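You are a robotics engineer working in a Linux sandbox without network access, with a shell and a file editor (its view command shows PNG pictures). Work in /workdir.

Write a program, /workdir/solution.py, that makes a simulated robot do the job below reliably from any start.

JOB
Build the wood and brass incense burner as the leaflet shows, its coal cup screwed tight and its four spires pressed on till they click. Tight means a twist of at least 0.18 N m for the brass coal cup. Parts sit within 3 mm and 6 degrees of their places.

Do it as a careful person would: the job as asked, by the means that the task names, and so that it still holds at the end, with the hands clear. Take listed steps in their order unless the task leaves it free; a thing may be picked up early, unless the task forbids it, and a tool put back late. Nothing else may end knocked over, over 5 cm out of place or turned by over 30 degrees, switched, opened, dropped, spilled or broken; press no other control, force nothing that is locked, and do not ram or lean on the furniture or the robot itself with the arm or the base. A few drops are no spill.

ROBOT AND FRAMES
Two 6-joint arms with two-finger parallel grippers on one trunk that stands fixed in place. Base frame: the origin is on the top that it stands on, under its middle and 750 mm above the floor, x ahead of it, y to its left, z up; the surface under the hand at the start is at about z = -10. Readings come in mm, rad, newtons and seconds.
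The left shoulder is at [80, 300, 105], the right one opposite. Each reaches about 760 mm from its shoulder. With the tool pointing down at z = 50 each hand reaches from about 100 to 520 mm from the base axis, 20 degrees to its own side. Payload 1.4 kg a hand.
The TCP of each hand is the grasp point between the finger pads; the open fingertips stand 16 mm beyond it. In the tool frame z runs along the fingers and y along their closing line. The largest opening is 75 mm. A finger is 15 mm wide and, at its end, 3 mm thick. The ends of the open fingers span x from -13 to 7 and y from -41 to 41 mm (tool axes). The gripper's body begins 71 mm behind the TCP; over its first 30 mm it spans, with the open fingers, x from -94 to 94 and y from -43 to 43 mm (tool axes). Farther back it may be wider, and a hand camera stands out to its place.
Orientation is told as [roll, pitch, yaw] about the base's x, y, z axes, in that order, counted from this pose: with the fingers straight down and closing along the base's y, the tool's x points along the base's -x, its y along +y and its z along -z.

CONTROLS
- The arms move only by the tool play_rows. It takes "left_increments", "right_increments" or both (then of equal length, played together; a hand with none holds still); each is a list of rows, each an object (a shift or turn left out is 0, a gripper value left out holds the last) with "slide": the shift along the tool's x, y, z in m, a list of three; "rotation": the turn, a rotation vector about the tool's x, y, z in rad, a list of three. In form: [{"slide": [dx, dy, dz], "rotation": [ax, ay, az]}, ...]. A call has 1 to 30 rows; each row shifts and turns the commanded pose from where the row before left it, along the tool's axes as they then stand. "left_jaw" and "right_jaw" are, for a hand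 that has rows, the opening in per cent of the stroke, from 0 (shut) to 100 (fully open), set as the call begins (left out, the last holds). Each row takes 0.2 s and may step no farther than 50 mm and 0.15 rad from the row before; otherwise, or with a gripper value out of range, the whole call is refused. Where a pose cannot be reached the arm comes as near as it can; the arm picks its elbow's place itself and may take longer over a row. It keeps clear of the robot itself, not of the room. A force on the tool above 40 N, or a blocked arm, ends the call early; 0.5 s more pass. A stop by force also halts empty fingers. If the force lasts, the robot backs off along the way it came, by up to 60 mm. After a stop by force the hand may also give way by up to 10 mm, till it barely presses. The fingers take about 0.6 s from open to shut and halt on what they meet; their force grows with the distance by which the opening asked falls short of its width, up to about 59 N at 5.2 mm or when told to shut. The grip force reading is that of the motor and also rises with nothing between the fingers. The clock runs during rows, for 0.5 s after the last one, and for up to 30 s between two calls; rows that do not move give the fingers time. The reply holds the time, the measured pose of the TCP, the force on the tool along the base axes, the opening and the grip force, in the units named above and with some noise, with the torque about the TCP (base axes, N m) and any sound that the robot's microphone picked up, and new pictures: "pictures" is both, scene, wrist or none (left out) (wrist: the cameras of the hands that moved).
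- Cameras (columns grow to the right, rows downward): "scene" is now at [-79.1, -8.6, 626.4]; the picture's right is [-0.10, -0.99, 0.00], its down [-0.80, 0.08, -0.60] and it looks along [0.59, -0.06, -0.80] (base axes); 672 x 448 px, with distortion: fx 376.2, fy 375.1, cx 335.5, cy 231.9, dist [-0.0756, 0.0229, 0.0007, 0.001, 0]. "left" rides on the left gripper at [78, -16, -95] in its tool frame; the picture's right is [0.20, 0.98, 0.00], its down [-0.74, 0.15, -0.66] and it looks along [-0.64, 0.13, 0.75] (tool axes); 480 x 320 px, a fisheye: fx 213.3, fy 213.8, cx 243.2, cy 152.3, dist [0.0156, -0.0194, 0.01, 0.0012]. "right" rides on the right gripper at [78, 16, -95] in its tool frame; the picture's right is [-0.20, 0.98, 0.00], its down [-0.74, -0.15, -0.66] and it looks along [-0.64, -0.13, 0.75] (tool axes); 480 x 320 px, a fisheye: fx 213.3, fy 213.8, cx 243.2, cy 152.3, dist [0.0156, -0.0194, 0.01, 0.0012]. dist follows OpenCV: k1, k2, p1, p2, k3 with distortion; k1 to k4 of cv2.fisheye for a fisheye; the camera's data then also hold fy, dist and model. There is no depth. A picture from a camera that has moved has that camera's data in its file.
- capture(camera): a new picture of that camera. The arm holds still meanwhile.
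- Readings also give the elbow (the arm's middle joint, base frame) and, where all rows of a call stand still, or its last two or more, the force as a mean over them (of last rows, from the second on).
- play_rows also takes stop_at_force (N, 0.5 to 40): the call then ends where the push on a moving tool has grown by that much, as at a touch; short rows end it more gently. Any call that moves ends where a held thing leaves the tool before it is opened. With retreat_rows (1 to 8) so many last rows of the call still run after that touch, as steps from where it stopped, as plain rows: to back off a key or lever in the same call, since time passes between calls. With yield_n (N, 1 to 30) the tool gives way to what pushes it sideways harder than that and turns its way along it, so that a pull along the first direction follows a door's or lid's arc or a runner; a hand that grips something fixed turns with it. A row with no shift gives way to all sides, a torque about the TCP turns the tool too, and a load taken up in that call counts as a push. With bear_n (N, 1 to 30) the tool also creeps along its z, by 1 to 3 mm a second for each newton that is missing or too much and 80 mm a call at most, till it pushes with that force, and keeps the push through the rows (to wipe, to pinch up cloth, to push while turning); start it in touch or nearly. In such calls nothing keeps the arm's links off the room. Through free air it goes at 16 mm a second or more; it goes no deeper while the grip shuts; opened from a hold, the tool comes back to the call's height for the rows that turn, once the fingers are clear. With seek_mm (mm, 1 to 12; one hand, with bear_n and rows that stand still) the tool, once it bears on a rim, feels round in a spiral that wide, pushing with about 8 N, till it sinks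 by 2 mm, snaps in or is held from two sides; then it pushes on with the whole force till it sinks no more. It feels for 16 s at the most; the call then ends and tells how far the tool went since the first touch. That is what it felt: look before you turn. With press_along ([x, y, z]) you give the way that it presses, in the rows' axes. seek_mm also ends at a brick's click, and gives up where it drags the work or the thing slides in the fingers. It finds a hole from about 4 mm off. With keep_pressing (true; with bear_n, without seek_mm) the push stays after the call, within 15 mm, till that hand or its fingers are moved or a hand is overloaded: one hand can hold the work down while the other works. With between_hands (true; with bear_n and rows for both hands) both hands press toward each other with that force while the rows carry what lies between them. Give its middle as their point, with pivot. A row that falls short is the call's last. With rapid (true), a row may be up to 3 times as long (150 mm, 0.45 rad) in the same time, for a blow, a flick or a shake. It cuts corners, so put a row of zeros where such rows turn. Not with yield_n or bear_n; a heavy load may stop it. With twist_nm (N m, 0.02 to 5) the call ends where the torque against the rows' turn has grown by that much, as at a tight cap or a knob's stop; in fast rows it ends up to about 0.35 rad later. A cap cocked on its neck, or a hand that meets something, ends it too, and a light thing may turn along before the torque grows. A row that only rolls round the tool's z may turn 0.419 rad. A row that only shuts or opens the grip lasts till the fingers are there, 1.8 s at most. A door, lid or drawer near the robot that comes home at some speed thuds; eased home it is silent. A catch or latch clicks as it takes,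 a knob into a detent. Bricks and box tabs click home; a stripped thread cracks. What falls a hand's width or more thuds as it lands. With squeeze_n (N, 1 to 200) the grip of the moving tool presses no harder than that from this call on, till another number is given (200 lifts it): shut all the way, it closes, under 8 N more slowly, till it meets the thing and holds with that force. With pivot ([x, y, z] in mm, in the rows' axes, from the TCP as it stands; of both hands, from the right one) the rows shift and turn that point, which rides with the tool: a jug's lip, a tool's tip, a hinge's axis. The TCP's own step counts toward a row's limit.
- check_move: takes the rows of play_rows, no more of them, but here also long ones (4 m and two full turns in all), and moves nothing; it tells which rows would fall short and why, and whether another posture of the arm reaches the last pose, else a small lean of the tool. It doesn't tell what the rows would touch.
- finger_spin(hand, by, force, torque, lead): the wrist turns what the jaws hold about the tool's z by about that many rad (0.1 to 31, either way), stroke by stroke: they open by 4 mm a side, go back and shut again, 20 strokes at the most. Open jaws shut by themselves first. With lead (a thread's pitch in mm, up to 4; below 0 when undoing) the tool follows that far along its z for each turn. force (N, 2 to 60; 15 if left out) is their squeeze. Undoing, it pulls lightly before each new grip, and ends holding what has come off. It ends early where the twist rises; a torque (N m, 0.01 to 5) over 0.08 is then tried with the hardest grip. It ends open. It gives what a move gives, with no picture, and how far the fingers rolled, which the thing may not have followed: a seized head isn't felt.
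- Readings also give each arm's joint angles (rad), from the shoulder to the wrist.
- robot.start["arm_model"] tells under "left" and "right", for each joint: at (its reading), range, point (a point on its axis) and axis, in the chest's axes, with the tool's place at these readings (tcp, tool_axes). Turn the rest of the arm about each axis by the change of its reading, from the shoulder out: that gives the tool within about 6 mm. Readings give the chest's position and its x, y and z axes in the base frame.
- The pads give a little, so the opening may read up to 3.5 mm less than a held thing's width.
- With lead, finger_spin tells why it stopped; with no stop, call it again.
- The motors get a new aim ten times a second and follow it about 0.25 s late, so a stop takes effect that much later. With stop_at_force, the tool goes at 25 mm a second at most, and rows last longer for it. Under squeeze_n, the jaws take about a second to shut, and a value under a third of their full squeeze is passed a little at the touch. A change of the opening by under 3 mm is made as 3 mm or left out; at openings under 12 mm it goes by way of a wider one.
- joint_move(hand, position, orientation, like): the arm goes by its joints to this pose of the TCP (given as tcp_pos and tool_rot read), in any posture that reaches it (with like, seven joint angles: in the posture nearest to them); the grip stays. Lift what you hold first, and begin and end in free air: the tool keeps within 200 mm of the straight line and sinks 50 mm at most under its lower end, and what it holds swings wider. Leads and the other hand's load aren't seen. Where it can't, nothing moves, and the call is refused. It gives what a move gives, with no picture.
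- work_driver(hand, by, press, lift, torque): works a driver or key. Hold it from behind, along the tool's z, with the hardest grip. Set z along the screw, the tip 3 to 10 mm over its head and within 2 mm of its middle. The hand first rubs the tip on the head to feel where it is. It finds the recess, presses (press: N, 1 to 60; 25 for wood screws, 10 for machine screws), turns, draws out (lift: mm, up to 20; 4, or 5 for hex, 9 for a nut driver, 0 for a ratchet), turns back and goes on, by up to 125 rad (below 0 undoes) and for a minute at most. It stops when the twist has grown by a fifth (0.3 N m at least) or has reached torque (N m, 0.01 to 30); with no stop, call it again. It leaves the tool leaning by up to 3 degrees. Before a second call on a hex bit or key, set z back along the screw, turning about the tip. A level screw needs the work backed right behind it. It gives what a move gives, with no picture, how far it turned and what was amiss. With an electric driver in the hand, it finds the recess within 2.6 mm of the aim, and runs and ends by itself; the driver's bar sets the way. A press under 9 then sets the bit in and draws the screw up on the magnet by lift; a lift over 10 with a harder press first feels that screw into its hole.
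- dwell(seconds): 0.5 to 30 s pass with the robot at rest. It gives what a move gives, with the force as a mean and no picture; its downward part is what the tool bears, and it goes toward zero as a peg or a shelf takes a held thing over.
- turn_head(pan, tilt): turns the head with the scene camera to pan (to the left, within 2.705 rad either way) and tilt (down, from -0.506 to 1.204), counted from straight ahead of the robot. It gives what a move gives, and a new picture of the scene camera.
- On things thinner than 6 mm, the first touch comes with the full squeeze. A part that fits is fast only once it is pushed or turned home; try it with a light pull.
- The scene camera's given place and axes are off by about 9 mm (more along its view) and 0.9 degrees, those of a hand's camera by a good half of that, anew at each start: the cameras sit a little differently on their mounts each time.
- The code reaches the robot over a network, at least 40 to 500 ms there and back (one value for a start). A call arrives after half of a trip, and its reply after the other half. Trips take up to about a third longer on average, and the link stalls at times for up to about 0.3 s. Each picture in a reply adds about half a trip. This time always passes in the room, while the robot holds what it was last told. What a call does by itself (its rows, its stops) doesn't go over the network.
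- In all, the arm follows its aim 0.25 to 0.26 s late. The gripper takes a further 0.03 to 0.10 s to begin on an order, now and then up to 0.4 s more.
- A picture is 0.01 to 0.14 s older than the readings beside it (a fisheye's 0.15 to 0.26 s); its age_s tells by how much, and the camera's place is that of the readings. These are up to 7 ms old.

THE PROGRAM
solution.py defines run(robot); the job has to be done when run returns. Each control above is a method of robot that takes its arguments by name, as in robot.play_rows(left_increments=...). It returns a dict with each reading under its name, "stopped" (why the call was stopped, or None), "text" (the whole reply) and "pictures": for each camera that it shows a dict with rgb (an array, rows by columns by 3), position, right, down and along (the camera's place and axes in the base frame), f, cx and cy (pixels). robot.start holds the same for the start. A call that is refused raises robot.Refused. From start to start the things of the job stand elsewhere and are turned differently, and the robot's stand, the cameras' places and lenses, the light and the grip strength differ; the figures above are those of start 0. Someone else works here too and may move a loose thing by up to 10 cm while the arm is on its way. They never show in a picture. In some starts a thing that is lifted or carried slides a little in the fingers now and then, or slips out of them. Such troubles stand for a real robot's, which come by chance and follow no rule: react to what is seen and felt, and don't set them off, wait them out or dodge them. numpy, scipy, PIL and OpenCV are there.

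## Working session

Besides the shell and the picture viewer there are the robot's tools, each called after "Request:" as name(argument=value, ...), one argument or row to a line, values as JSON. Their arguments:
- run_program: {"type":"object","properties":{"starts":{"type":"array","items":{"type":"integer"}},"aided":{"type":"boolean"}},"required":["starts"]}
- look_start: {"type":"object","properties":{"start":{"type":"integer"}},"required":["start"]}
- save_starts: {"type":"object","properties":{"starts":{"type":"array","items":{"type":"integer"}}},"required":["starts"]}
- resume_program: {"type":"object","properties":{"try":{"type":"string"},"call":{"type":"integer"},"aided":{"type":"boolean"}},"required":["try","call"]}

Start 0 reads:
time_s: 0.0
left_tcp_pos: [398.2, 296.0, 123.9]
left_tool_rot: [-0.007, 0.02, 0.0]
left_wrist_force: [-0.2, 0.5, 0.9]
left_wrist_torque: [0.02, 0.0, -0.04]
left_grip_width: 75.0
left_grasp_force: 0.1
left_joint angles: [0.007, 0.452, 0.0, 1.276, 1.433, 1.564, 0.007]
left_elbow: [195.0, 299.0, 341.9]
right_tcp_pos: [398.0, -296.2, 126.5]
right_tool_rot: [0.005, 0.028, 0.0]
right_wrist_force: [0.9, 0.5, 1.1]
right_wrist_torque: [-0.01, 0.03, 0.01]
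right_grip_width: 75.0
right_grasp_force: 0.0
right_joint angles: [0.007, 0.464, 0.0, 1.251, 1.456, 1.566, 0.007]
right_elbow: [198.1, -299.1, 341.0]
chest position: [-0.0, -0.1, 105.1]
chest axes: [[1.0, 0.0, 0.0], [0.0, 1.0, 0.0], [0.0, 0.0, 1.0]]
head pan, tilt: [-0.105, 0.932]
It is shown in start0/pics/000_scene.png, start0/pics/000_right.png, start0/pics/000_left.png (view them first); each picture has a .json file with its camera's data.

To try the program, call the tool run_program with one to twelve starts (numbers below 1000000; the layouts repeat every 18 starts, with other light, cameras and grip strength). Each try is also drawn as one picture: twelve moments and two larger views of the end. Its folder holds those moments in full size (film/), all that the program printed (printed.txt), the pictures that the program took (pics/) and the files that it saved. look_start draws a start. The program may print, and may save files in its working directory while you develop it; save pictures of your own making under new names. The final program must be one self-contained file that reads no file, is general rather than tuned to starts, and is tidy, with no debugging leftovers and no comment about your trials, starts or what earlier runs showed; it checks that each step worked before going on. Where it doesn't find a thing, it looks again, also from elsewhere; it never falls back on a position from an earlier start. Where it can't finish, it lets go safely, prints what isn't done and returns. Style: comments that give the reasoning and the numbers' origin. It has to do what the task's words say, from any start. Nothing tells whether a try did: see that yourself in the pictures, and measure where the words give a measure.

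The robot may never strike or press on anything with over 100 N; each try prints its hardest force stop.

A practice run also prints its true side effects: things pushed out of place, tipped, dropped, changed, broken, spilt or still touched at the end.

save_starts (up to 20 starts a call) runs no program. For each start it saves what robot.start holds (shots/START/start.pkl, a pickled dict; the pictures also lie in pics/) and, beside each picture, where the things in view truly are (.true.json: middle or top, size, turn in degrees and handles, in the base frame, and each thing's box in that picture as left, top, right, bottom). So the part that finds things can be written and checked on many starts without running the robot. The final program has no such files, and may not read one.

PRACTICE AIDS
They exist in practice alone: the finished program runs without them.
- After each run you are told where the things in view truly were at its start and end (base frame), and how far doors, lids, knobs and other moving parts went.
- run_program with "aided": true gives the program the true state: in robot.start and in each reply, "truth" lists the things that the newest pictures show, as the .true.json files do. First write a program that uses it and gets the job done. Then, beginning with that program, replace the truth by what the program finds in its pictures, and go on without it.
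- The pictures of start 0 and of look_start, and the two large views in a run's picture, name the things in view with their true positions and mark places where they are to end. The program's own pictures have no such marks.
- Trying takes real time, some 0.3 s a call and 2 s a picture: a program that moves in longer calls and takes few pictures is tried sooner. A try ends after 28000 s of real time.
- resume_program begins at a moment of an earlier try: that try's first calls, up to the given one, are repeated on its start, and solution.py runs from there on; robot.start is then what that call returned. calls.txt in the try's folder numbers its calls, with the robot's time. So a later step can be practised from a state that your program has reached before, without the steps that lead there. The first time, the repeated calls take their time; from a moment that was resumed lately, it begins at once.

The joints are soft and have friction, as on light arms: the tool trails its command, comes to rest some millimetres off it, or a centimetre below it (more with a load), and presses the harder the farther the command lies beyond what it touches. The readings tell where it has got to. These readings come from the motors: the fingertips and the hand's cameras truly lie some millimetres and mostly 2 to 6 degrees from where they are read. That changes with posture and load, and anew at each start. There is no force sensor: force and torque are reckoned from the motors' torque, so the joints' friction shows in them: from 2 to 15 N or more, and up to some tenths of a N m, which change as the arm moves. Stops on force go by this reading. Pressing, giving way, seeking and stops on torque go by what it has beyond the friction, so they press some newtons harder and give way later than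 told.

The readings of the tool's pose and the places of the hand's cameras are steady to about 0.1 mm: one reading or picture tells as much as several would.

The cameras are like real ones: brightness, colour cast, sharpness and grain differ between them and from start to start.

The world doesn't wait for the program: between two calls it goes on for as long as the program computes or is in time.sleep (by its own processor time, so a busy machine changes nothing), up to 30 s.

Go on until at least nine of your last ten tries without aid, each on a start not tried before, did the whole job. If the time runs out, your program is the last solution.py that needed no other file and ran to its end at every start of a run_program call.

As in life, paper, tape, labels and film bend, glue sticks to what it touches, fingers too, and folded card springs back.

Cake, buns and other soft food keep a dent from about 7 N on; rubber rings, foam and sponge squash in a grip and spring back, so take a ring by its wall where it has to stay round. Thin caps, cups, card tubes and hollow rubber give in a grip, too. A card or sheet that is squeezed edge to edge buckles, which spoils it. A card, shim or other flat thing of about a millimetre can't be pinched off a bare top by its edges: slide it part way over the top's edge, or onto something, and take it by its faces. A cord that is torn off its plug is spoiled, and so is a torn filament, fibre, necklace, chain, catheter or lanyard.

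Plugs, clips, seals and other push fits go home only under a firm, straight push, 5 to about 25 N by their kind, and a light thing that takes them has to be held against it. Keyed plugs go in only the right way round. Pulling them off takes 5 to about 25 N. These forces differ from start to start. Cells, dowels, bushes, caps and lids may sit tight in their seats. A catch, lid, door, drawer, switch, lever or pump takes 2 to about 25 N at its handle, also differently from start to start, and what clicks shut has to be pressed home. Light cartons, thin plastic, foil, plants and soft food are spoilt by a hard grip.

```bash
cd /workdir; ls -laR . | head -50; cat start0/pics/*.json; nproc; free -g; python3 -c "import cv2, scipy, numpy; print(cv2.__version__, scipy.__version__, numpy.__version__)"
```

```text
.:
total 16
drwxr-xr-x  4 agent agent 4096 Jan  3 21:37 .
drwxr-xr-x 22 root  root  4096 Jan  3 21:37 ..
drwxr-xr-x  2 agent agent 4096 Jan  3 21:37 pics
drwxr-xr-x  3 agent agent 4096 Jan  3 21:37 start0

./pics:
total 8
drwxr-xr-x 2 agent agent 4096 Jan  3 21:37 .
drwxr-xr-x 4 agent agent 4096 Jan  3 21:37 ..

./start0:
total 12
drwxr-xr-x 3 agent agent 4096 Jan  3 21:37 .
drwxr-xr-x 4 agent agent 4096 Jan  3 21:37 ..
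drwxr-xr-x 2 agent agent 4096 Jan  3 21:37 pics

./start0/pics:
total 868
drwxr-xr-x 2 agent agent   4096 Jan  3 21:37 .
drwxr-xr-x 3 agent agent   4096 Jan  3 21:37 ..
-rw-r--r-- 1 agent agent    270 Jan  1  1970 000_left.json
-rw-r--r-- 1 agent agent 210136 Jan  1  1970 000_left.png
-rw-r--r-- 1 agent agent    271 Jan  1  1970 000_right.json
-rw-r--r-- 1 agent agent 242872 Jan  1  1970 000_right.png
-rw-r--r-- 1 agent agent    271 Jan  1  1970 000_scene.json
-rw-r--r-- 1 agent agent 406811 Jan  1  1970 000_scene.png
{"position": [322.4, 282.0, 219.4], "right": [-0.2028, 0.9792, -0.0045], "down": [0.7503, 0.1584, 0.6419], "along": [0.6292, 0.1267, -0.7668], "f": 213.3, "cx": 243.2, "cy": 152.3, "fy": 213.8, "dist": [0.0156, -0.0194, 0.01, 0.0012], "model": "fisheye", "age_s": 0.233}{"position": [323.9, -281.9, 224.2], "right": [0.2039, 0.979, -0.0018], "down": [0.7567, -0.1564, 0.6348], "along": [0.6211, -0.1308, -0.7727], "f": 213.3, "cx": 243.2, "cy": 152.3, "fy": 213.8, "dist": [0.0156, -0.0194, 0.01, 0.0012], "model": "fisheye", "age_s": 0.212}{"position": [-79.1, -8.6, 626.4], "right": [-0.1046, -0.9945, 0.0], "down": [-0.7983, 0.084, -0.5964], "along": [0.5931, -0.0624, -0.8027], "f": 376.2, "cx": 335.5, "cy": 231.9, "fy": 375.1, "dist": [-0.0756, 0.0229, 0.0007, 0.001, 0], "model": "radial", "age_s": 0.026}2
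               total        used        free      shared  buff/cache   available
Mem:               3           0           3           0           0           3
Swap:              0           0           0
4.12.0 1.16.1 2.3.5
```

View /workdir/start0/pics/000_scene.png

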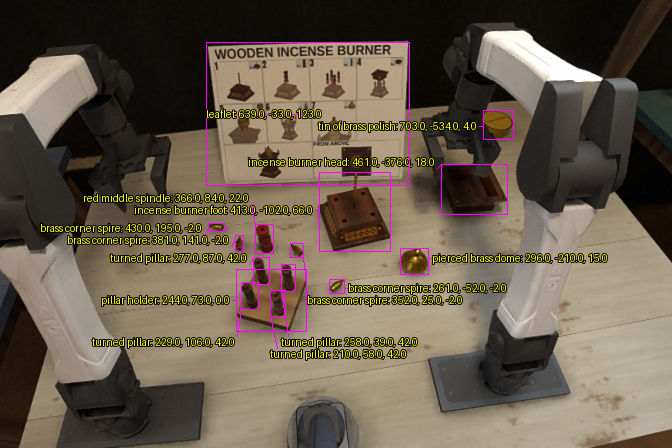

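View /workdir/start0/pics/000_right.png

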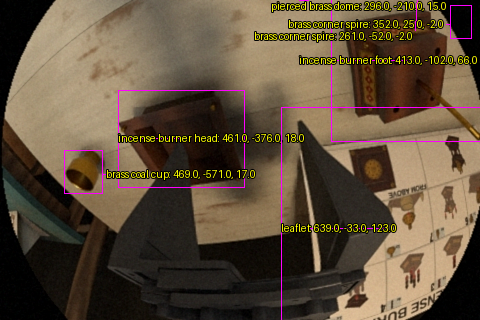

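View /workdir/start0/pics/000_left.png

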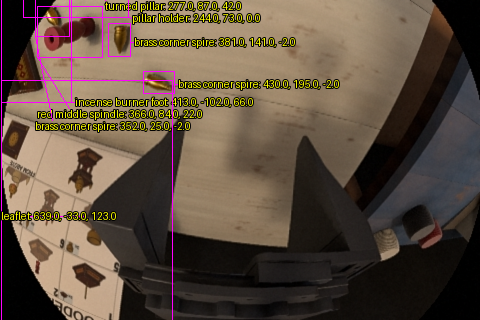

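Request:
save_starts(
  starts=[0,1,2,3,4,5,6,7,8,9,10,11,12,13,14,15,16,17],
)

```text
shots/0: start.pkl, pics/000_scene.true.json, pics/000_right.true.json, pics/000_left.true.json
shots/1: start.pkl, pics/000_scene.true.json, pics/000_right.true.json, pics/000_left.true.json
shots/2: start.pkl, pics/000_scene.true.json, pics/000_right.true.json, pics/000_left.true.json
shots/3: start.pkl, pics/000_scene.true.json, pics/000_right.true.json, pics/000_left.true.json
shots/4: start.pkl, pics/000_scene.true.json, pics/000_right.true.json, pics/000_left.true.json
shots/5: start.pkl, pics/000_scene.true.json, pics/000_right.true.json, pics/000_left.true.json
shots/6: start.pkl, pics/000_scene.true.json, pics/000_right.true.json, pics/000_left.true.json
shots/7: start.pkl, pics/000_scene.true.json, pics/000_right.true.json, pics/000_left.true.json
shots/8: start.pkl, pics/000_scene.true.json, pics/000_right.true.json, pics/000_left.true.json
shots/9: start.pkl, pics/000_scene.true.json, pics/000_right.true.json, pics/000_left.true.json
shots/10: start.pkl, pics/000_scene.true.json, pics/000_right.true.json, pics/000_left.true.json
shots/11: start.pkl, pics/000_scene.true.json, pics/000_right.true.json, pics/000_left.true.json
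shots/12: start.pkl, pics/000_scene.true.json, pics/000_right.true.json, pics/000_left.true.json
shots/13: start.pkl, pics/000_scene.true.json, pics/000_right.true.json, pics/000_left.true.json
shots/14: start.pkl, pics/000_scene.true.json, pics/000_right.true.json, pics/000_left.true.json
shots/15: start.pkl, pics/000_scene.true.json, pics/000_right.true.json, pics/000_left.true.json
shots/16: start.pkl, pics/000_scene.true.json, pics/000_right.true.json, pics/000_left.true.json
shots/17: start.pkl, pics/000_scene.true.json, pics/000_right.true.json, pics/000_left.true.json
```

```bash
cd /workdir; ls -R shots/0; cat shots/0/pics/000_scene.true.json; echo; cat shots/0/pics/000_right.true.json; echo; python3 -c "
import pickle,pprint
s=pickle.load(open('shots/0/start.pkl','rb'))
for k,v in s.items():
    if k=='pictures':
        for c,p in v.items():
            print(c,{a:(b if a!='rgb' else b.shape) for a,b in p.items()})
    else: print(k,':',v)
"; pip list 2>/dev/null
```

```text
shots/0:
pics
start.pkl

shots/0/pics:
000_left.json
000_left.png
000_left.true.json
000_right.json
000_right.png
000_right.true.json
000_scene.json
000_scene.png
000_scene.true.json
{"time_s": 0.0, "things": [{"name": "incense burner foot", "centre": [413.0, -102.0, 66.0], "size": [124.0, 124.0, 151.0], "yaw": -170.0, "tilt": 0, "foot_top_z": [-10.0, 141.0], "box": [319, 172, 390, 251]}, {"name": "turned pillar", "centre": [277.0, 87.0, 42.0], "size": [18.0, 18.0, 86.0], "yaw": -111.0, "tilt": 0, "foot_top_z": [-1.0, 85.0], "box": [253, 257, 269, 284]}, {"name": "turned pillar", "centre": [258.0, 39.0, 42.0], "size": [18.0, 18.0, 86.0], "yaw": -111.0, "tilt": 0, "foot_top_z": [-1.0, 85.0], "box": [281, 264, 295, 291]}, {"name": "turned pillar", "centre": [229.0, 106.0, 42.0], "size": [18.0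, 18.0, 86.0], "yaw": -111.0, "tilt": 0, "foot_top_z": [-1.0, 85.0], "box": [241, 282, 258, 309]}, {"name": "turned pillar", "centre": [210.0, 58.0, 42.0], "size": [18.0, 18.0, 86.0], "yaw": -111.0, "tilt": 0, "foot_top_z": [-1.0, 85.0], "box": [270, 290, 285, 316]}, {"name": "red middle spindle", "centre": [366.0, 84.0, 22.0], "size": [26.0, 26.0, 64.0], "yaw": -139.0, "tilt": 0, "foot_top_z": [-10.0, 54.0], "box": [255, 224, 273, 253]}, {"name": "incense burner head", "centre": [461.0, -376.0, 18.0], "size": [120.0, 120.0, 56.0], "yaw": 179.0, "tilt": 0, "foot_top_z": [-10.0, 46.0], "box": [441, 164, 507, 214]}, {"name": "pierced brass dome", "centre": [296.0, -210.0, 15.0], "size": [56.0, 56.0, 50.0], "yaw": -116.0, "tilt": 0, "foot_top_z": [-10.0, 40.0], "box": [400, 248, 428, 274]}, {"name": "brass coal cup", "centre": [469.0, -571.0, 17.0], "size": [55.0, 55.0, 54.0], "yaw": -158.0, "tilt": 0, "foot_top_z": [-10.0, 44.0]}, {"name": "brass corner spire", "centre": [430.0, 195.0, -2.0], "size": [15.0, 15.0, 33.0], "yaw": 36.0, "tilt": 90, "foot_top_z": [-10.0, 5.0], "box": [208, 223, 224, 231]}, {"name": "brass corner spire", "centre": [381.0, 141.0, -2.0], "size": [15.0, 15.0, 33.0], "yaw": -1.0, "tilt": 90, "foot_top_z": [-10.0, 5.0], "box": [235, 235, 243, 251]}, {"name": "brass corner spire", "centre": [352.0, 25.0, -2.0], "size": [15.0, 15.0, 33.0], "yaw": 36.0, "tilt": 90, "foot_top_z": [-10.0, 5.0], "box": [290, 243, 303, 257]}, {"name": "brass corner spire", "centre": [261.0, -52.0, -2.0], "size": [15.0, 15.0, 33.0], "yaw": -51.0, "tilt": 90, "foot_top_z": [-10.0, 5.0], "box": [329, 279, 344, 293]}, {"name": "pillar holder", "centre": [244.0, 73.0, 0.0], "size": [100.0, 100.0, 20.0], "yaw": -111.0, "tilt": 0, "foot_top_z": [-10.0, 10.0], "box": [236, 269, 306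, 331]}, {"name": "leaflet", "centre": [639.0, -33.0, 123.0], "size": [420.0, 193.0, 265.0], "yaw": -94.0, "tilt": 0, "foot_top_z": [-10.0, 256.0], "box": [206, 42, 409, 185]}, {"name": "tin of brass polish", "centre": [703.0, -534.0, 4.0], "size": [87.0, 87.0, 28.0], "yaw": -75.0, "tilt": 0, "foot_top_z": [-10.0, 18.0], "box": [483, 110, 513, 139]}]}
{"time_s": 0.0, "things": [{"name": "incense burner foot", "centre": [413.0, -102.0, 66.0], "size": [124.0, 124.0, 151.0], "yaw": -170.0, "tilt": 0, "foot_top_z": [-10.0, 141.0], "box": [331, -21, 481, 141]}, {"name": "turned pillar", "centre": [277.0, 87.0, 42.0], "size": [18.0, 18.0, 86.0], "yaw": -111.0, "tilt": 0, "foot_top_z": [-1.0, 85.0]}, {"name": "turned pillar", "centre": [258.0, 39.0, 42.0], "size": [18.0, 18.0, 86.0], "yaw": -111.0, "tilt": 0, "foot_top_z": [-1.0, 85.0]}, {"name": "turned pillar", "centre": [229.0, 106.0, 42.0], "size": [18.0, 18.0, 86.0], "yaw": -111.0, "tilt": 0, "foot_top_z": [-1.0, 85.0]}, {"name": "turned pillar", "centre": [210.0, 58.0, 42.0], "size": [18.0, 18.0, 86.0], "yaw": -111.0, "tilt": 0, "foot_top_z": [-1.0, 85.0]}, {"name": "red middle spindle", "centre": [366.0, 84.0, 22.0], "size": [26.0, 26.0, 64.0], "yaw": -139.0, "tilt": 0, "foot_top_z": [-10.0, 54.0]}, {"name": "incense burner head", "centre": [461.0, -376.0, 18.0], "size": [120.0, 120.0, 56.0], "yaw": 179.0, "tilt": 0, "foot_top_z": [-10.0, 46.0], "box": [118, 90, 244, 187]}, {"name": "pierced brass dome", "centre": [296.0, -210.0, 15.0], "size": [56.0, 56.0, 50.0], "yaw": -116.0, "tilt": 0, "foot_top_z": [-10.0, 40.0], "box": [271, -66, 345, -2]}, {"name": "brass coal cup", "centre": [469.0, -571.0, 17.0], "size": [55.0, 55.0, 54.0], "yaw": -158.0, "tilt": 0, "foot_top_z": [-10.0, 44.0], "box": [64, 150, 102, 193]}, {"name":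 "brass corner spire", "centre": [430.0, 195.0, -2.0], "size": [15.0, 15.0, 33.0], "yaw": 36.0, "tilt": 90, "foot_top_z": [-10.0, 5.0]}, {"name": "brass corner spire", "centre": [381.0, 141.0, -2.0], "size": [15.0, 15.0, 33.0], "yaw": -1.0, "tilt": 90, "foot_top_z": [-10.0, 5.0]}, {"name": "brass corner spire", "centre": [352.0, 25.0, -2.0], "size": [15.0, 15.0, 33.0], "yaw": 36.0, "tilt": 90, "foot_top_z": [-10.0, 5.0], "box": [450, 5, 471, 38]}, {"name": "brass corner spire", "centre": [261.0, -52.0, -2.0], "size": [15.0, 15.0, 33.0], "yaw": -51.0, "tilt": 90, "foot_top_z": [-10.0, 5.0], "box": [419, -51, 427, -44]}, {"name": "pillar holder", "centre": [244.0, 73.0, 0.0], "size": [100.0, 100.0, 20.0], "yaw": -111.0, "tilt": 0, "foot_top_z": [-10.0, 10.0]}, {"name": "leaflet", "centre": [639.0, -33.0, 123.0], "size": [420.0, 193.0, 265.0], "yaw": -94.0, "tilt": 0, "foot_top_z": [-10.0, 256.0], "box": [281, 107, 487, 351]}, {"name": "tin of brass polish", "centre": [703.0, -534.0, 4.0], "size": [87.0, 87.0, 28.0], "yaw": -75.0, "tilt": 0, "foot_top_z": [-10.0, 18.0]}]}
stopped : None
text : time_s: 0.0
left_tcp_pos: [398.2, 296.0, 123.9]
left_tool_rot: [-0.007, 0.02, 0.0]
left_wrist_force: [-0.2, 0.5, 0.9]
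left_wrist_torque: [0.02, 0.0, -0.04]
left_grip_width: 75.0
left_grasp_force: 0.1
left_joint angles: [0.007, 0.452, 0.0, 1.276, 1.433, 1.564, 0.007]
left_elbow: [195.0, 299.0, 341.9]
right_tcp_pos: [398.0, -296.2, 126.5]
right_tool_rot: [0.005, 0.028, 0.0]
right_wrist_force: [0.9, 0.5, 1.1]
right_wrist_torque: [-0.01, 0.03, 0.01]
right_grip_width: 75.0
right_grasp_force: 0.0
right_joint angles: [0.007, 0.464, 0.0, 1.251, 1.456, 1.566, 0.007]
right_elbow: [198.1, -299.1, 341.0]
chest position: [-0.0, -0.1, 105.1]
chest axes: [[1.0, 0.0, 0.0], [0.0, 1.0, 0.0], [0.0, 0.0, 1.0]]
head pan, tilt: [-0.105, 0.932]
time_s : 0.0
left_tcp_pos : [398.2, 296.0, 123.9]
left_tool_rot : [-0.007, 0.02, 0.0]
left_wrist_force : [-0.2, 0.5, 0.9]
left_wrist_torque : [0.02, 0.0, -0.04]
left_grip_width : 75.0
left_grasp_force : 0.1
left_joint angles : [0.007, 0.452, 0.0, 1.276, 1.433, 1.564, 0.007]
left_elbow : [195.0, 299.0, 341.9]
right_tcp_pos : [398.0, -296.2, 126.5]
right_tool_rot : [0.005, 0.028, 0.0]
right_wrist_force : [0.9, 0.5, 1.1]
right_wrist_torque : [-0.01, 0.03, 0.01]
right_grip_width : 75.0
right_grasp_force : 0.0
right_joint angles : [0.007, 0.464, 0.0, 1.251, 1.456, 1.566, 0.007]
right_elbow : [198.1, -299.1, 341.0]
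chest position : [-0.0, -0.1, 105.1]
chest axes : [[1.0, 0.0, 0.0], [0.0, 1.0, 0.0], [0.0, 0.0, 1.0]]
head pan, tilt : [-0.105, 0.932]
scene {'position': array([-79.1,  -8.6, 626.4]), 'right': array([-0.1046, -0.9945,  0.    ]), 'down': array([-0.7983,  0.084 , -0.5964]), 'along': array([ 0.5931, -0.0624, -0.8027]), 'f': 376.2, 'cx': 335.5, 'cy': 231.9, 'fy': 375.1, 'dist': array([-0.0756,  0.0229,  0.0007,  0.001 ,  0.    ]), 'model': 'radial', 'age_s': 0.026, 'rgb': (448, 672, 3)}
right {'position': array([ 323.9, -281.9,  224.2]), 'right': array([ 0.2039,  0.979 , -0.0018]), 'down': array([ 0.7567, -0.1564,  0.6348]), 'along': array([ 0.6211, -0.1308, -0.7727]), 'f': 213.3, 'cx': 243.2, 'cy': 152.3, 'fy': 213.8, 'dist': array([ 0.0156, -0.0194,  0.01  ,  0.0012]), 'model': 'fisheye', 'age_s': 0.212, 'rgb': (320, 480, 3)}
left {'position': array([322.4, 282. , 219.4]), 'right': array([-0.2028,  0.9792, -0.0045]), 'down': array([0.7503, 0.1584, 0.6419]), 'along': array([ 0.6292,  0.1267, -0.7668]), 'f': 213.3, 'cx': 243.2, 'cy': 152.3, 'fy': 213.8, 'dist': array([ 0.0156, -0.0194,  0.01  ,  0.0012]), 'model': 'fisheye', 'age_s': 0.233, 'rgb': (320, 480, 3)}
arm_model : {'left': {'at': [0.00698, 0.45221, 0.0, 1.27549, 1.43239, 1.56329, 0.00716], 'range': [[-2.58309, 3.01942], [-1.53589, 2.05949], [0.0, 0.0], [0.03491, 3.05433], [-1.53589, 1.53589], [0.03491, 3.10669], [-2.05949, 2.05949]], 'point': [[60.0, 300.0, -40.9], [80.0, 299.8, 0.0], [80.0, 299.8, 0.0], [195.4, 299.0, 237.5], [446.7, 297.3, 258.5], [484.9, 297.0, 183.7], [444.7, 297.1, 149.2]], 'axis': [[0.0, 0.0, -1.0], [0.007, 1.0, 0.0], [0.0, 0.0, 0.0], [0.007, 1.0, 0.0], [0.007, 1.0, 0.0], [0.9998, -0.007, -0.0186], [0.0187, 0.0074, 0.9998]], 'slides': [False, False, False, False, False, False, False], 'tcp':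 [398.3, 296.1, 19.0], 'tool_axes': [[-0.9998, -0.0003, 0.0187], [-0.0004, 1.0, -0.0074], [-0.0187, -0.0074, -0.9998]]}, 'right': {'at': [0.00733, 0.46338, 0.0, 1.25123, 1.4556, 1.56556, 0.00768], 'range': [[-2.58309, 3.01942], [-1.53589, 2.05949], [0.0, 0.0], [0.03491, 3.05433], [-1.53589, 1.53589], [0.03491, 3.10669], [-2.05949, 2.05949]], 'point': [[60.0, -300.0, -40.9], [80.0, -299.8, 0.0], [80.0, -299.8, 0.0], [198.0, -299.0, 236.2], [449.1, -297.1, 260.4], [486.4, -296.9, 185.3], [445.9, -297.0, 151.2]], 'axis': [[0.0, 0.0, 1.0], [-0.0073, 1.0, 0.0], [0.0, 0.0, 0.0], [-0.0073, 1.0, 0.0], [-0.0073, 1.0, 0.0], [-0.9996, -0.0073, 0.0287], [-0.0288, 0.005, -0.9996]], 'slides': [False, False, False, False, False, False, False], 'tcp': [398.2, -296.3, 21.5], 'tool_axes': [[-0.9996, 0.0004, 0.0288], [0.0005, 1.0, 0.0049], [-0.0288, 0.005, -0.9996]]}}
```

View /workdir/shots/0/pics/000_scene.png

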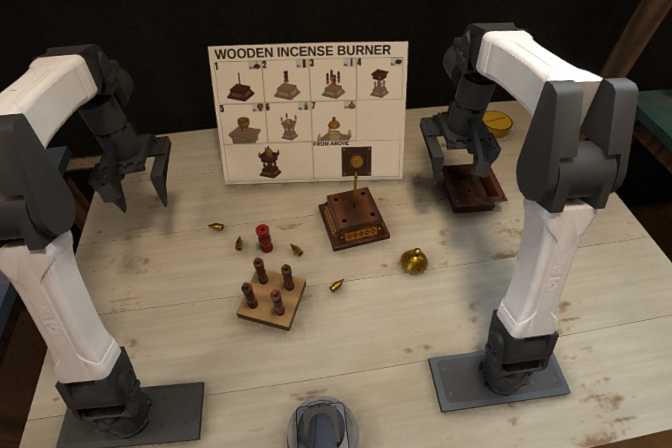

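```bash
cd /workdir; mkdir -p dev v; cat > dev/mont.py <<'E'
import cv2,numpy as np,json
for g in range(3):
    ims=[]
    for s in range(g*6,g*6+6):
        im=cv2.imread(f'shots/{s}/pics/000_scene.png'); cv2.putText(im,str(s),(5,25),0,0.9,(0,255,0),2); ims.append(im)
    cv2.imwrite(f'v/m{g}.png',np.vstack([np.hstack(ims[i:i+2]) for i in (0,2,4)]))
for s in range(18):
    t=json.load(open(f'shots/{s}/pics/000_scene.true.json'))['things']
    print(s,' | '.join(f"{x['name'].split()[-1]} {x['centre'][0]:.0f},{x['centre'][1]:.0f} y{x['yaw']:.0f}"+(f" t{x['tilt']}" if x['tilt'] not in (0,90) else '') for x in t if 'turned' not in x['name']))
import collections
d=collections.defaultdict(set)
for s in range(18):
    for x in json.load(open(f'shots/{s}/pics/000_scene.true.json'))['things']:
        d[x['name']].add((tuple(x['size']),tuple(x['foot_top_z']),x['tilt']))
for k,v in d.items(): print(k,v)
E
python3 dev/mont.py
```

```text
0 foot 413,-102 y-170 | spindle 366,84 y-139 | head 461,-376 y179 | dome 296,-210 y-116 | cup 469,-571 y-158 | spire 430,195 y36 | spire 381,141 y-1 | spire 352,25 y36 | spire 261,-52 y-51 | holder 244,73 y-111 | leaflet 639,-33 y-94 | polish 703,-534 y-75
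1 foot 307,-35 y91 | spindle 104,71 y111 | head 442,-320 y-3 | dome 493,-525 y-141 | cup 266,-187 y-79 | spire 454,-11 y112 | spire 445,286 y168 | spire 412,60 y70 | spire 476,75 y28 | leaflet 625,195 y-90 | holder 286,106 y-78 | polish 723,-473 y-75
2 foot 429,-193 y141 | spindle 430,172 y26 | head 224,-169 y-140 | dome 356,-390 y133 | cup 497,-415 y179 | spire 117,171 y-45 | spire 183,179 y-96 | spire 310,-10 y145 | spire 208,49 y38 | holder 328,94 y-120 | leaflet 600,136 y-90 | polish 706,-542 y-77
3 foot 400,-187 y-49 | spindle 319,199 y106 | head 420,-475 y-151 | dome 229,-454 y36 | cup 472,-336 y154 | spire 166,-53 y111 | spire 261,263 y152 | spire 199,52 y-92 | spire 380,114 y7 | leaflet 552,135 y-90 | holder 291,37 y-94 | polish 667,-586 y-81
4 foot 284,-118 y11 | spindle 359,292 y-28 | head 249,-399 y-147 | dome 513,-202 y109 | cup 522,-103 y49 | spire 335,-11 y-158 | spire 323,239 y90 | spire 158,38 y113 | spire 310,316 y32 | holder 347,138 y-90 | leaflet 597,206 y-107 | polish 647,-496 y-84
5 foot 258,-16 y-129 | spindle 201,333 y23 | head 295,-239 y13 | dome 456,-235 y36 | cup 131,-207 y21 | spire 484,114 y-160 | spire 433,121 y14 | spire 456,264 y-47 | leaflet 629,157 y-91 | holder 162,153 y-66 | polish 663,-396 y-77
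6 foot 202,-214 y9 | spindle 244,178 y57 | head 219,-447 y48 | dome 388,-369 y91 | cup 378,-598 y-150 | spire 395,8 y-96 | spire 351,-289 y31 | spire 365,-193 y103 | spire 52,80 y-15 | holder 249,-31 y-126 | leaflet 654,-87 y-100 | spindle 436,728 y-93
7 foot 409,-376 y-23 | spindle 254,-36 y-151 | head 404,-109 y137 | dome 148,-433 y-51 | cup 235,-134 y142 | spire 501,147 y31 | spire 160,-59 y-82 | spire 446,140 y77 | spire 171,95 y-79 | holder 330,99 y-63 | leaflet 669,-69 y-92 | polish 663,-531 y-78
8 foot 389,-7 y-6 | spindle 234,-99 y-93 | head 262,-363 y-102 | dome 388,-146 y141 | cup 141,-205 y91 | spire 267,363 y-80 | spire 265,119 y-35 | spire 208,253 y-78 | spire 256,425 y18 | polish 629,-435 y-81 | holder 168,119 y-90 | leaflet 609,33 y-94
9 foot 376,10 y-66 | spindle 176,314 y-116 | head 548,-158 y101 | dome 325,-165 y-109 | cup 323,-345 y158 | spire 270,82 y-108 | spire 259,211 y-43 | spire 242,-94 y175 | spire 199,-17 y-164 | leaflet 480,261 y-43 | holder 121,51 y-40
10 foot 402,228 y135 | spindle 407,482 y8 | head 174,49 y141 | dome 474,-9 y-119 | cup 216,-147 y96 | spire 265,256 y-171 | spire 112,561 y-136 | spire 495,464 y69 | spire 244,647 y-1 | holder 248,440 y-87 | polish 698,-194 y-74
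11 foot 330,-54 y-92 | spindle 405,72 y114 | head 290,-259 y165 | dome 424,-299 y14 | cup 556,-406 y88 | spire 504,188 y94 | spire 133,163 y171 | spire 191,4 y-21 | spire 459,32 y5 | holder 383,197 y-95 | polish 679,-486 y-79 | leaflet 685,72 y-95
12 foot 323,-90 y-40 | spindle 542,37 y15 | head 430,-285 y104 | dome 210,-510 y173 | cup 298,-312 y-178 | spire 198,217 y6 | spire 221,273 y111 | spire 391,25 y142 | spire 454,-74 y-132 | holder 271,88 y-75 | leaflet 702,-33 y-94 | polish 662,-574 y-82
13 foot 318,-120 y89 | spindle 206,294 y-27 | head 249,-355 y78 | dome 381,-395 y0 | cup 396,-297 y6 | spire 244,192 y0 | spire 307,224 y53 | spire 454,96 y130 | spire 135,-26 y89 | holder 359,85 y-102 | leaflet 638,37 y-84 | polish 649,-583 y-80
14 foot 399,91 y2 | spindle 394,-47 y172 | head 260,-188 y93 | dome 191,12 y-178 | cup 125,-199 y-115 | spire 290,59 y104 | spire 411,246 y90 | spire 404,379 y145 | spire 111,181 y-123 | holder 221,197 y-97 | leaflet 638,177 y-99 | polish 660,-398 y-81
15 foot 340,-177 y-87 | spindle 155,-13 y-138 | head 271,38 y173 | dome 275,-338 y1 | cup 194,-160 y91 | spire 161,219 y136 | spire 214,306 y131 | spire 339,188 y-35 | spire 403,208 y30 | leaflet 582,152 y-94 | polish 616,-429 y-77 | holder 116,96 y-64
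16 foot 212,-26 y105 | spindle 486,29 y23 | head 365,-227 y-172 | dome 372,-86 y-49 | cup 498,-182 y-129 | spire 301,307 y-144 | spire 396,99 y118 | spire 271,400 y-114 | spire 450,100 y-150 | holder 265,132 y-96 | polish 664,-529 y-83 | leaflet 676,13 y-94
17 foot 297,-208 y-71 | spindle 454,-124 y-35 | head 382,-391 y-68 | dome 107,-117 y35 | cup 155,-542 y-77 | spire 461,73 y91 | spire 246,-54 y-131 | spire 151,-41 y79 | spire 337,-73 y-13 | holder 215,75 y-83 | leaflet 600,-7 y-88 | polish 593,-599 y-80
incense burner foot {((124.0, 124.0, 151.0), (-4.0, 146.0), 0), ((124.0, 124.0, 151.0), (-4.0, 147.0), 0), ((124.0, 124.0, 151.0), (-9.0, 141.0), 0), ((124.0, 124.0, 151.0), (-1.0, 150.0), 0), ((124.0, 124.0, 151.0), (-5.0, 145.0), 0), ((124.0, 124.0, 151.0), (-10.0, 141.0), 0), ((124.0, 124.0, 151.0), (-8.0, 143.0), 0), ((124.0, 124.0, 151.0), (-7.0, 144.0), 0)}
turned pillar {((18.0, 18.0, 86.0), (8.0, 94.0), 0), ((18.0, 18.0, 86.0), (1.0, 87.0), 0), ((18.0, 18.0, 86.0), (2.0, 88.0), 0), ((18.0, 18.0, 86.0), (0.0, 86.0), 0), ((18.0, 18.0, 86.0), (4.0, 90.0), 0), ((18.0, 18.0, 86.0), (5.0, 91.0), 0), ((18.0, 18.0, 86.0), (-1.0, 85.0), 0)}
red middle spindle {((26.0, 26.0, 64.0), (-4.0, 60.0), 0), ((26.0, 26.0, 64.0), (-7.0, 57.0), 0), ((26.0, 26.0, 64.0), (-9.0, 55.0), 0), ((26.0, 26.0, 64.0), (-5.0, 59.0), 0), ((26.0, 26.0, 64.0), (-8.0, 56.0), 0), ((26.0, 26.0, 64.0), (-4.0, 59.0), 0), ((26.0, 26.0, 64.0), (-1.0, 63.0), 0), ((26.0, 26.0, 64.0), (-10.0, 54.0), 0)}
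incense burner head {((120.0, 120.0, 56.0), (-4.0, 52.0), 0), ((120.0, 120.0, 56.0), (-5.0, 51.0), 0), ((120.0, 120.0, 56.0), (-1.0, 55.0), 0), ((120.0, 120.0, 56.0), (-10.0, 46.0), 0), ((120.0, 120.0, 56.0), (-9.0, 47.0), 0), ((120.0, 120.0, 56.0), (-8.0, 48.0), 0), ((120.0, 120.0, 56.0), (-7.0, 49.0), 0)}
pierced brass dome {((56.0, 56.0, 50.0), (-7.0, 43.0), 0), ((56.0, 56.0, 50.0), (-4.0, 46.0), 0), ((56.0, 56.0, 50.0), (-8.0, 42.0), 0), ((56.0, 56.0, 50.0), (-9.0, 41.0), 0), ((56.0, 56.0, 50.0), (-1.0, 49.0), 0), ((56.0, 56.0, 50.0), (-5.0, 45.0), 0), ((56.0, 56.0, 50.0), (-10.0, 40.0), 0)}
brass coal cup {((55.0, 55.0, 54.0), (-7.0, 47.0), 0), ((55.0, 55.0, 54.0), (-10.0, 44.0), 0), ((55.0, 55.0, 54.0), (-8.0, 46.0), 0), ((55.0, 55.0, 54.0), (-9.0, 45.0), 0), ((55.0, 55.0, 54.0), (-1.0, 53.0), 0), ((55.0, 55.0, 54.0), (-4.0, 50.0), 0), ((55.0, 55.0, 54.0), (-5.0, 49.0), 0)}
brass corner spire {((15.0, 15.0, 33.0), (-4.0, 11.0), 90), ((15.0, 15.0, 33.0), (-8.0, 7.0), 90), ((15.0, 15.0, 33.0), (-9.0, 6.0), 90), ((15.0, 15.0, 33.0), (-7.0, 8.0), 90), ((15.0, 15.0, 33.0), (-10.0, 5.0), 90), ((15.0, 15.0, 33.0), (-5.0, 10.0), 90), ((15.0, 15.0, 33.0), (-1.0, 14.0), 90)}
pillar holder {((100.0, 100.0, 20.0), (-7.0, 13.0), 0), ((100.0, 100.0, 20.0), (-4.0, 16.0), 0), ((100.0, 100.0, 20.0), (-1.0, 19.0), 0), ((100.0, 100.0, 20.0), (-8.0, 12.0), 0), ((100.0, 100.0, 20.0), (-9.0, 11.0), 0), ((100.0, 100.0, 20.0), (-10.0, 10.0), 0), ((100.0, 100.0, 20.0), (-5.0, 15.0), 0)}
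leaflet {((420.0, 193.0, 265.0), (-7.0, 259.0), 0), ((420.0, 193.0, 265.0), (-7.0, 258.0), 0), ((420.0, 193.0, 265.0), (-9.0, 256.0), 0), ((420.0, 193.0, 265.0), (-8.0, 258.0), 0), ((420.0, 193.0, 265.0), (-10.0, 256.0), 0), ((420.0, 193.0, 265.0), (-4.0, 262.0), 0), ((420.0, 193.0, 265.0), (-4.0, 261.0), 0), ((420.0, 193.0, 265.0), (-1.0, 265.0), 0), ((420.0, 193.0, 265.0), (-5.0, 260.0), 0), ((420.0, 193.0, 265.0), (-10.0, 255.0), 0)}
tin of brass polish {((87.0, 87.0, 28.0), (-1.0, 27.0), 0), ((87.0, 87.0, 28.0), (-4.0, 24.0), 0), ((87.0, 87.0, 28.0), (-5.0, 23.0), 0), ((87.0, 87.0, 28.0), (-10.0, 18.0), 0), ((87.0, 87.0, 28.0), (-7.0, 21.0), 0), ((87.0, 87.0, 28.0), (-8.0, 20.0), 0), ((87.0, 87.0, 28.0), (-9.0, 19.0), 0)}
spindle {((10.0, 10.0, 86.0), (-1.0, 85.0), 0)}
```

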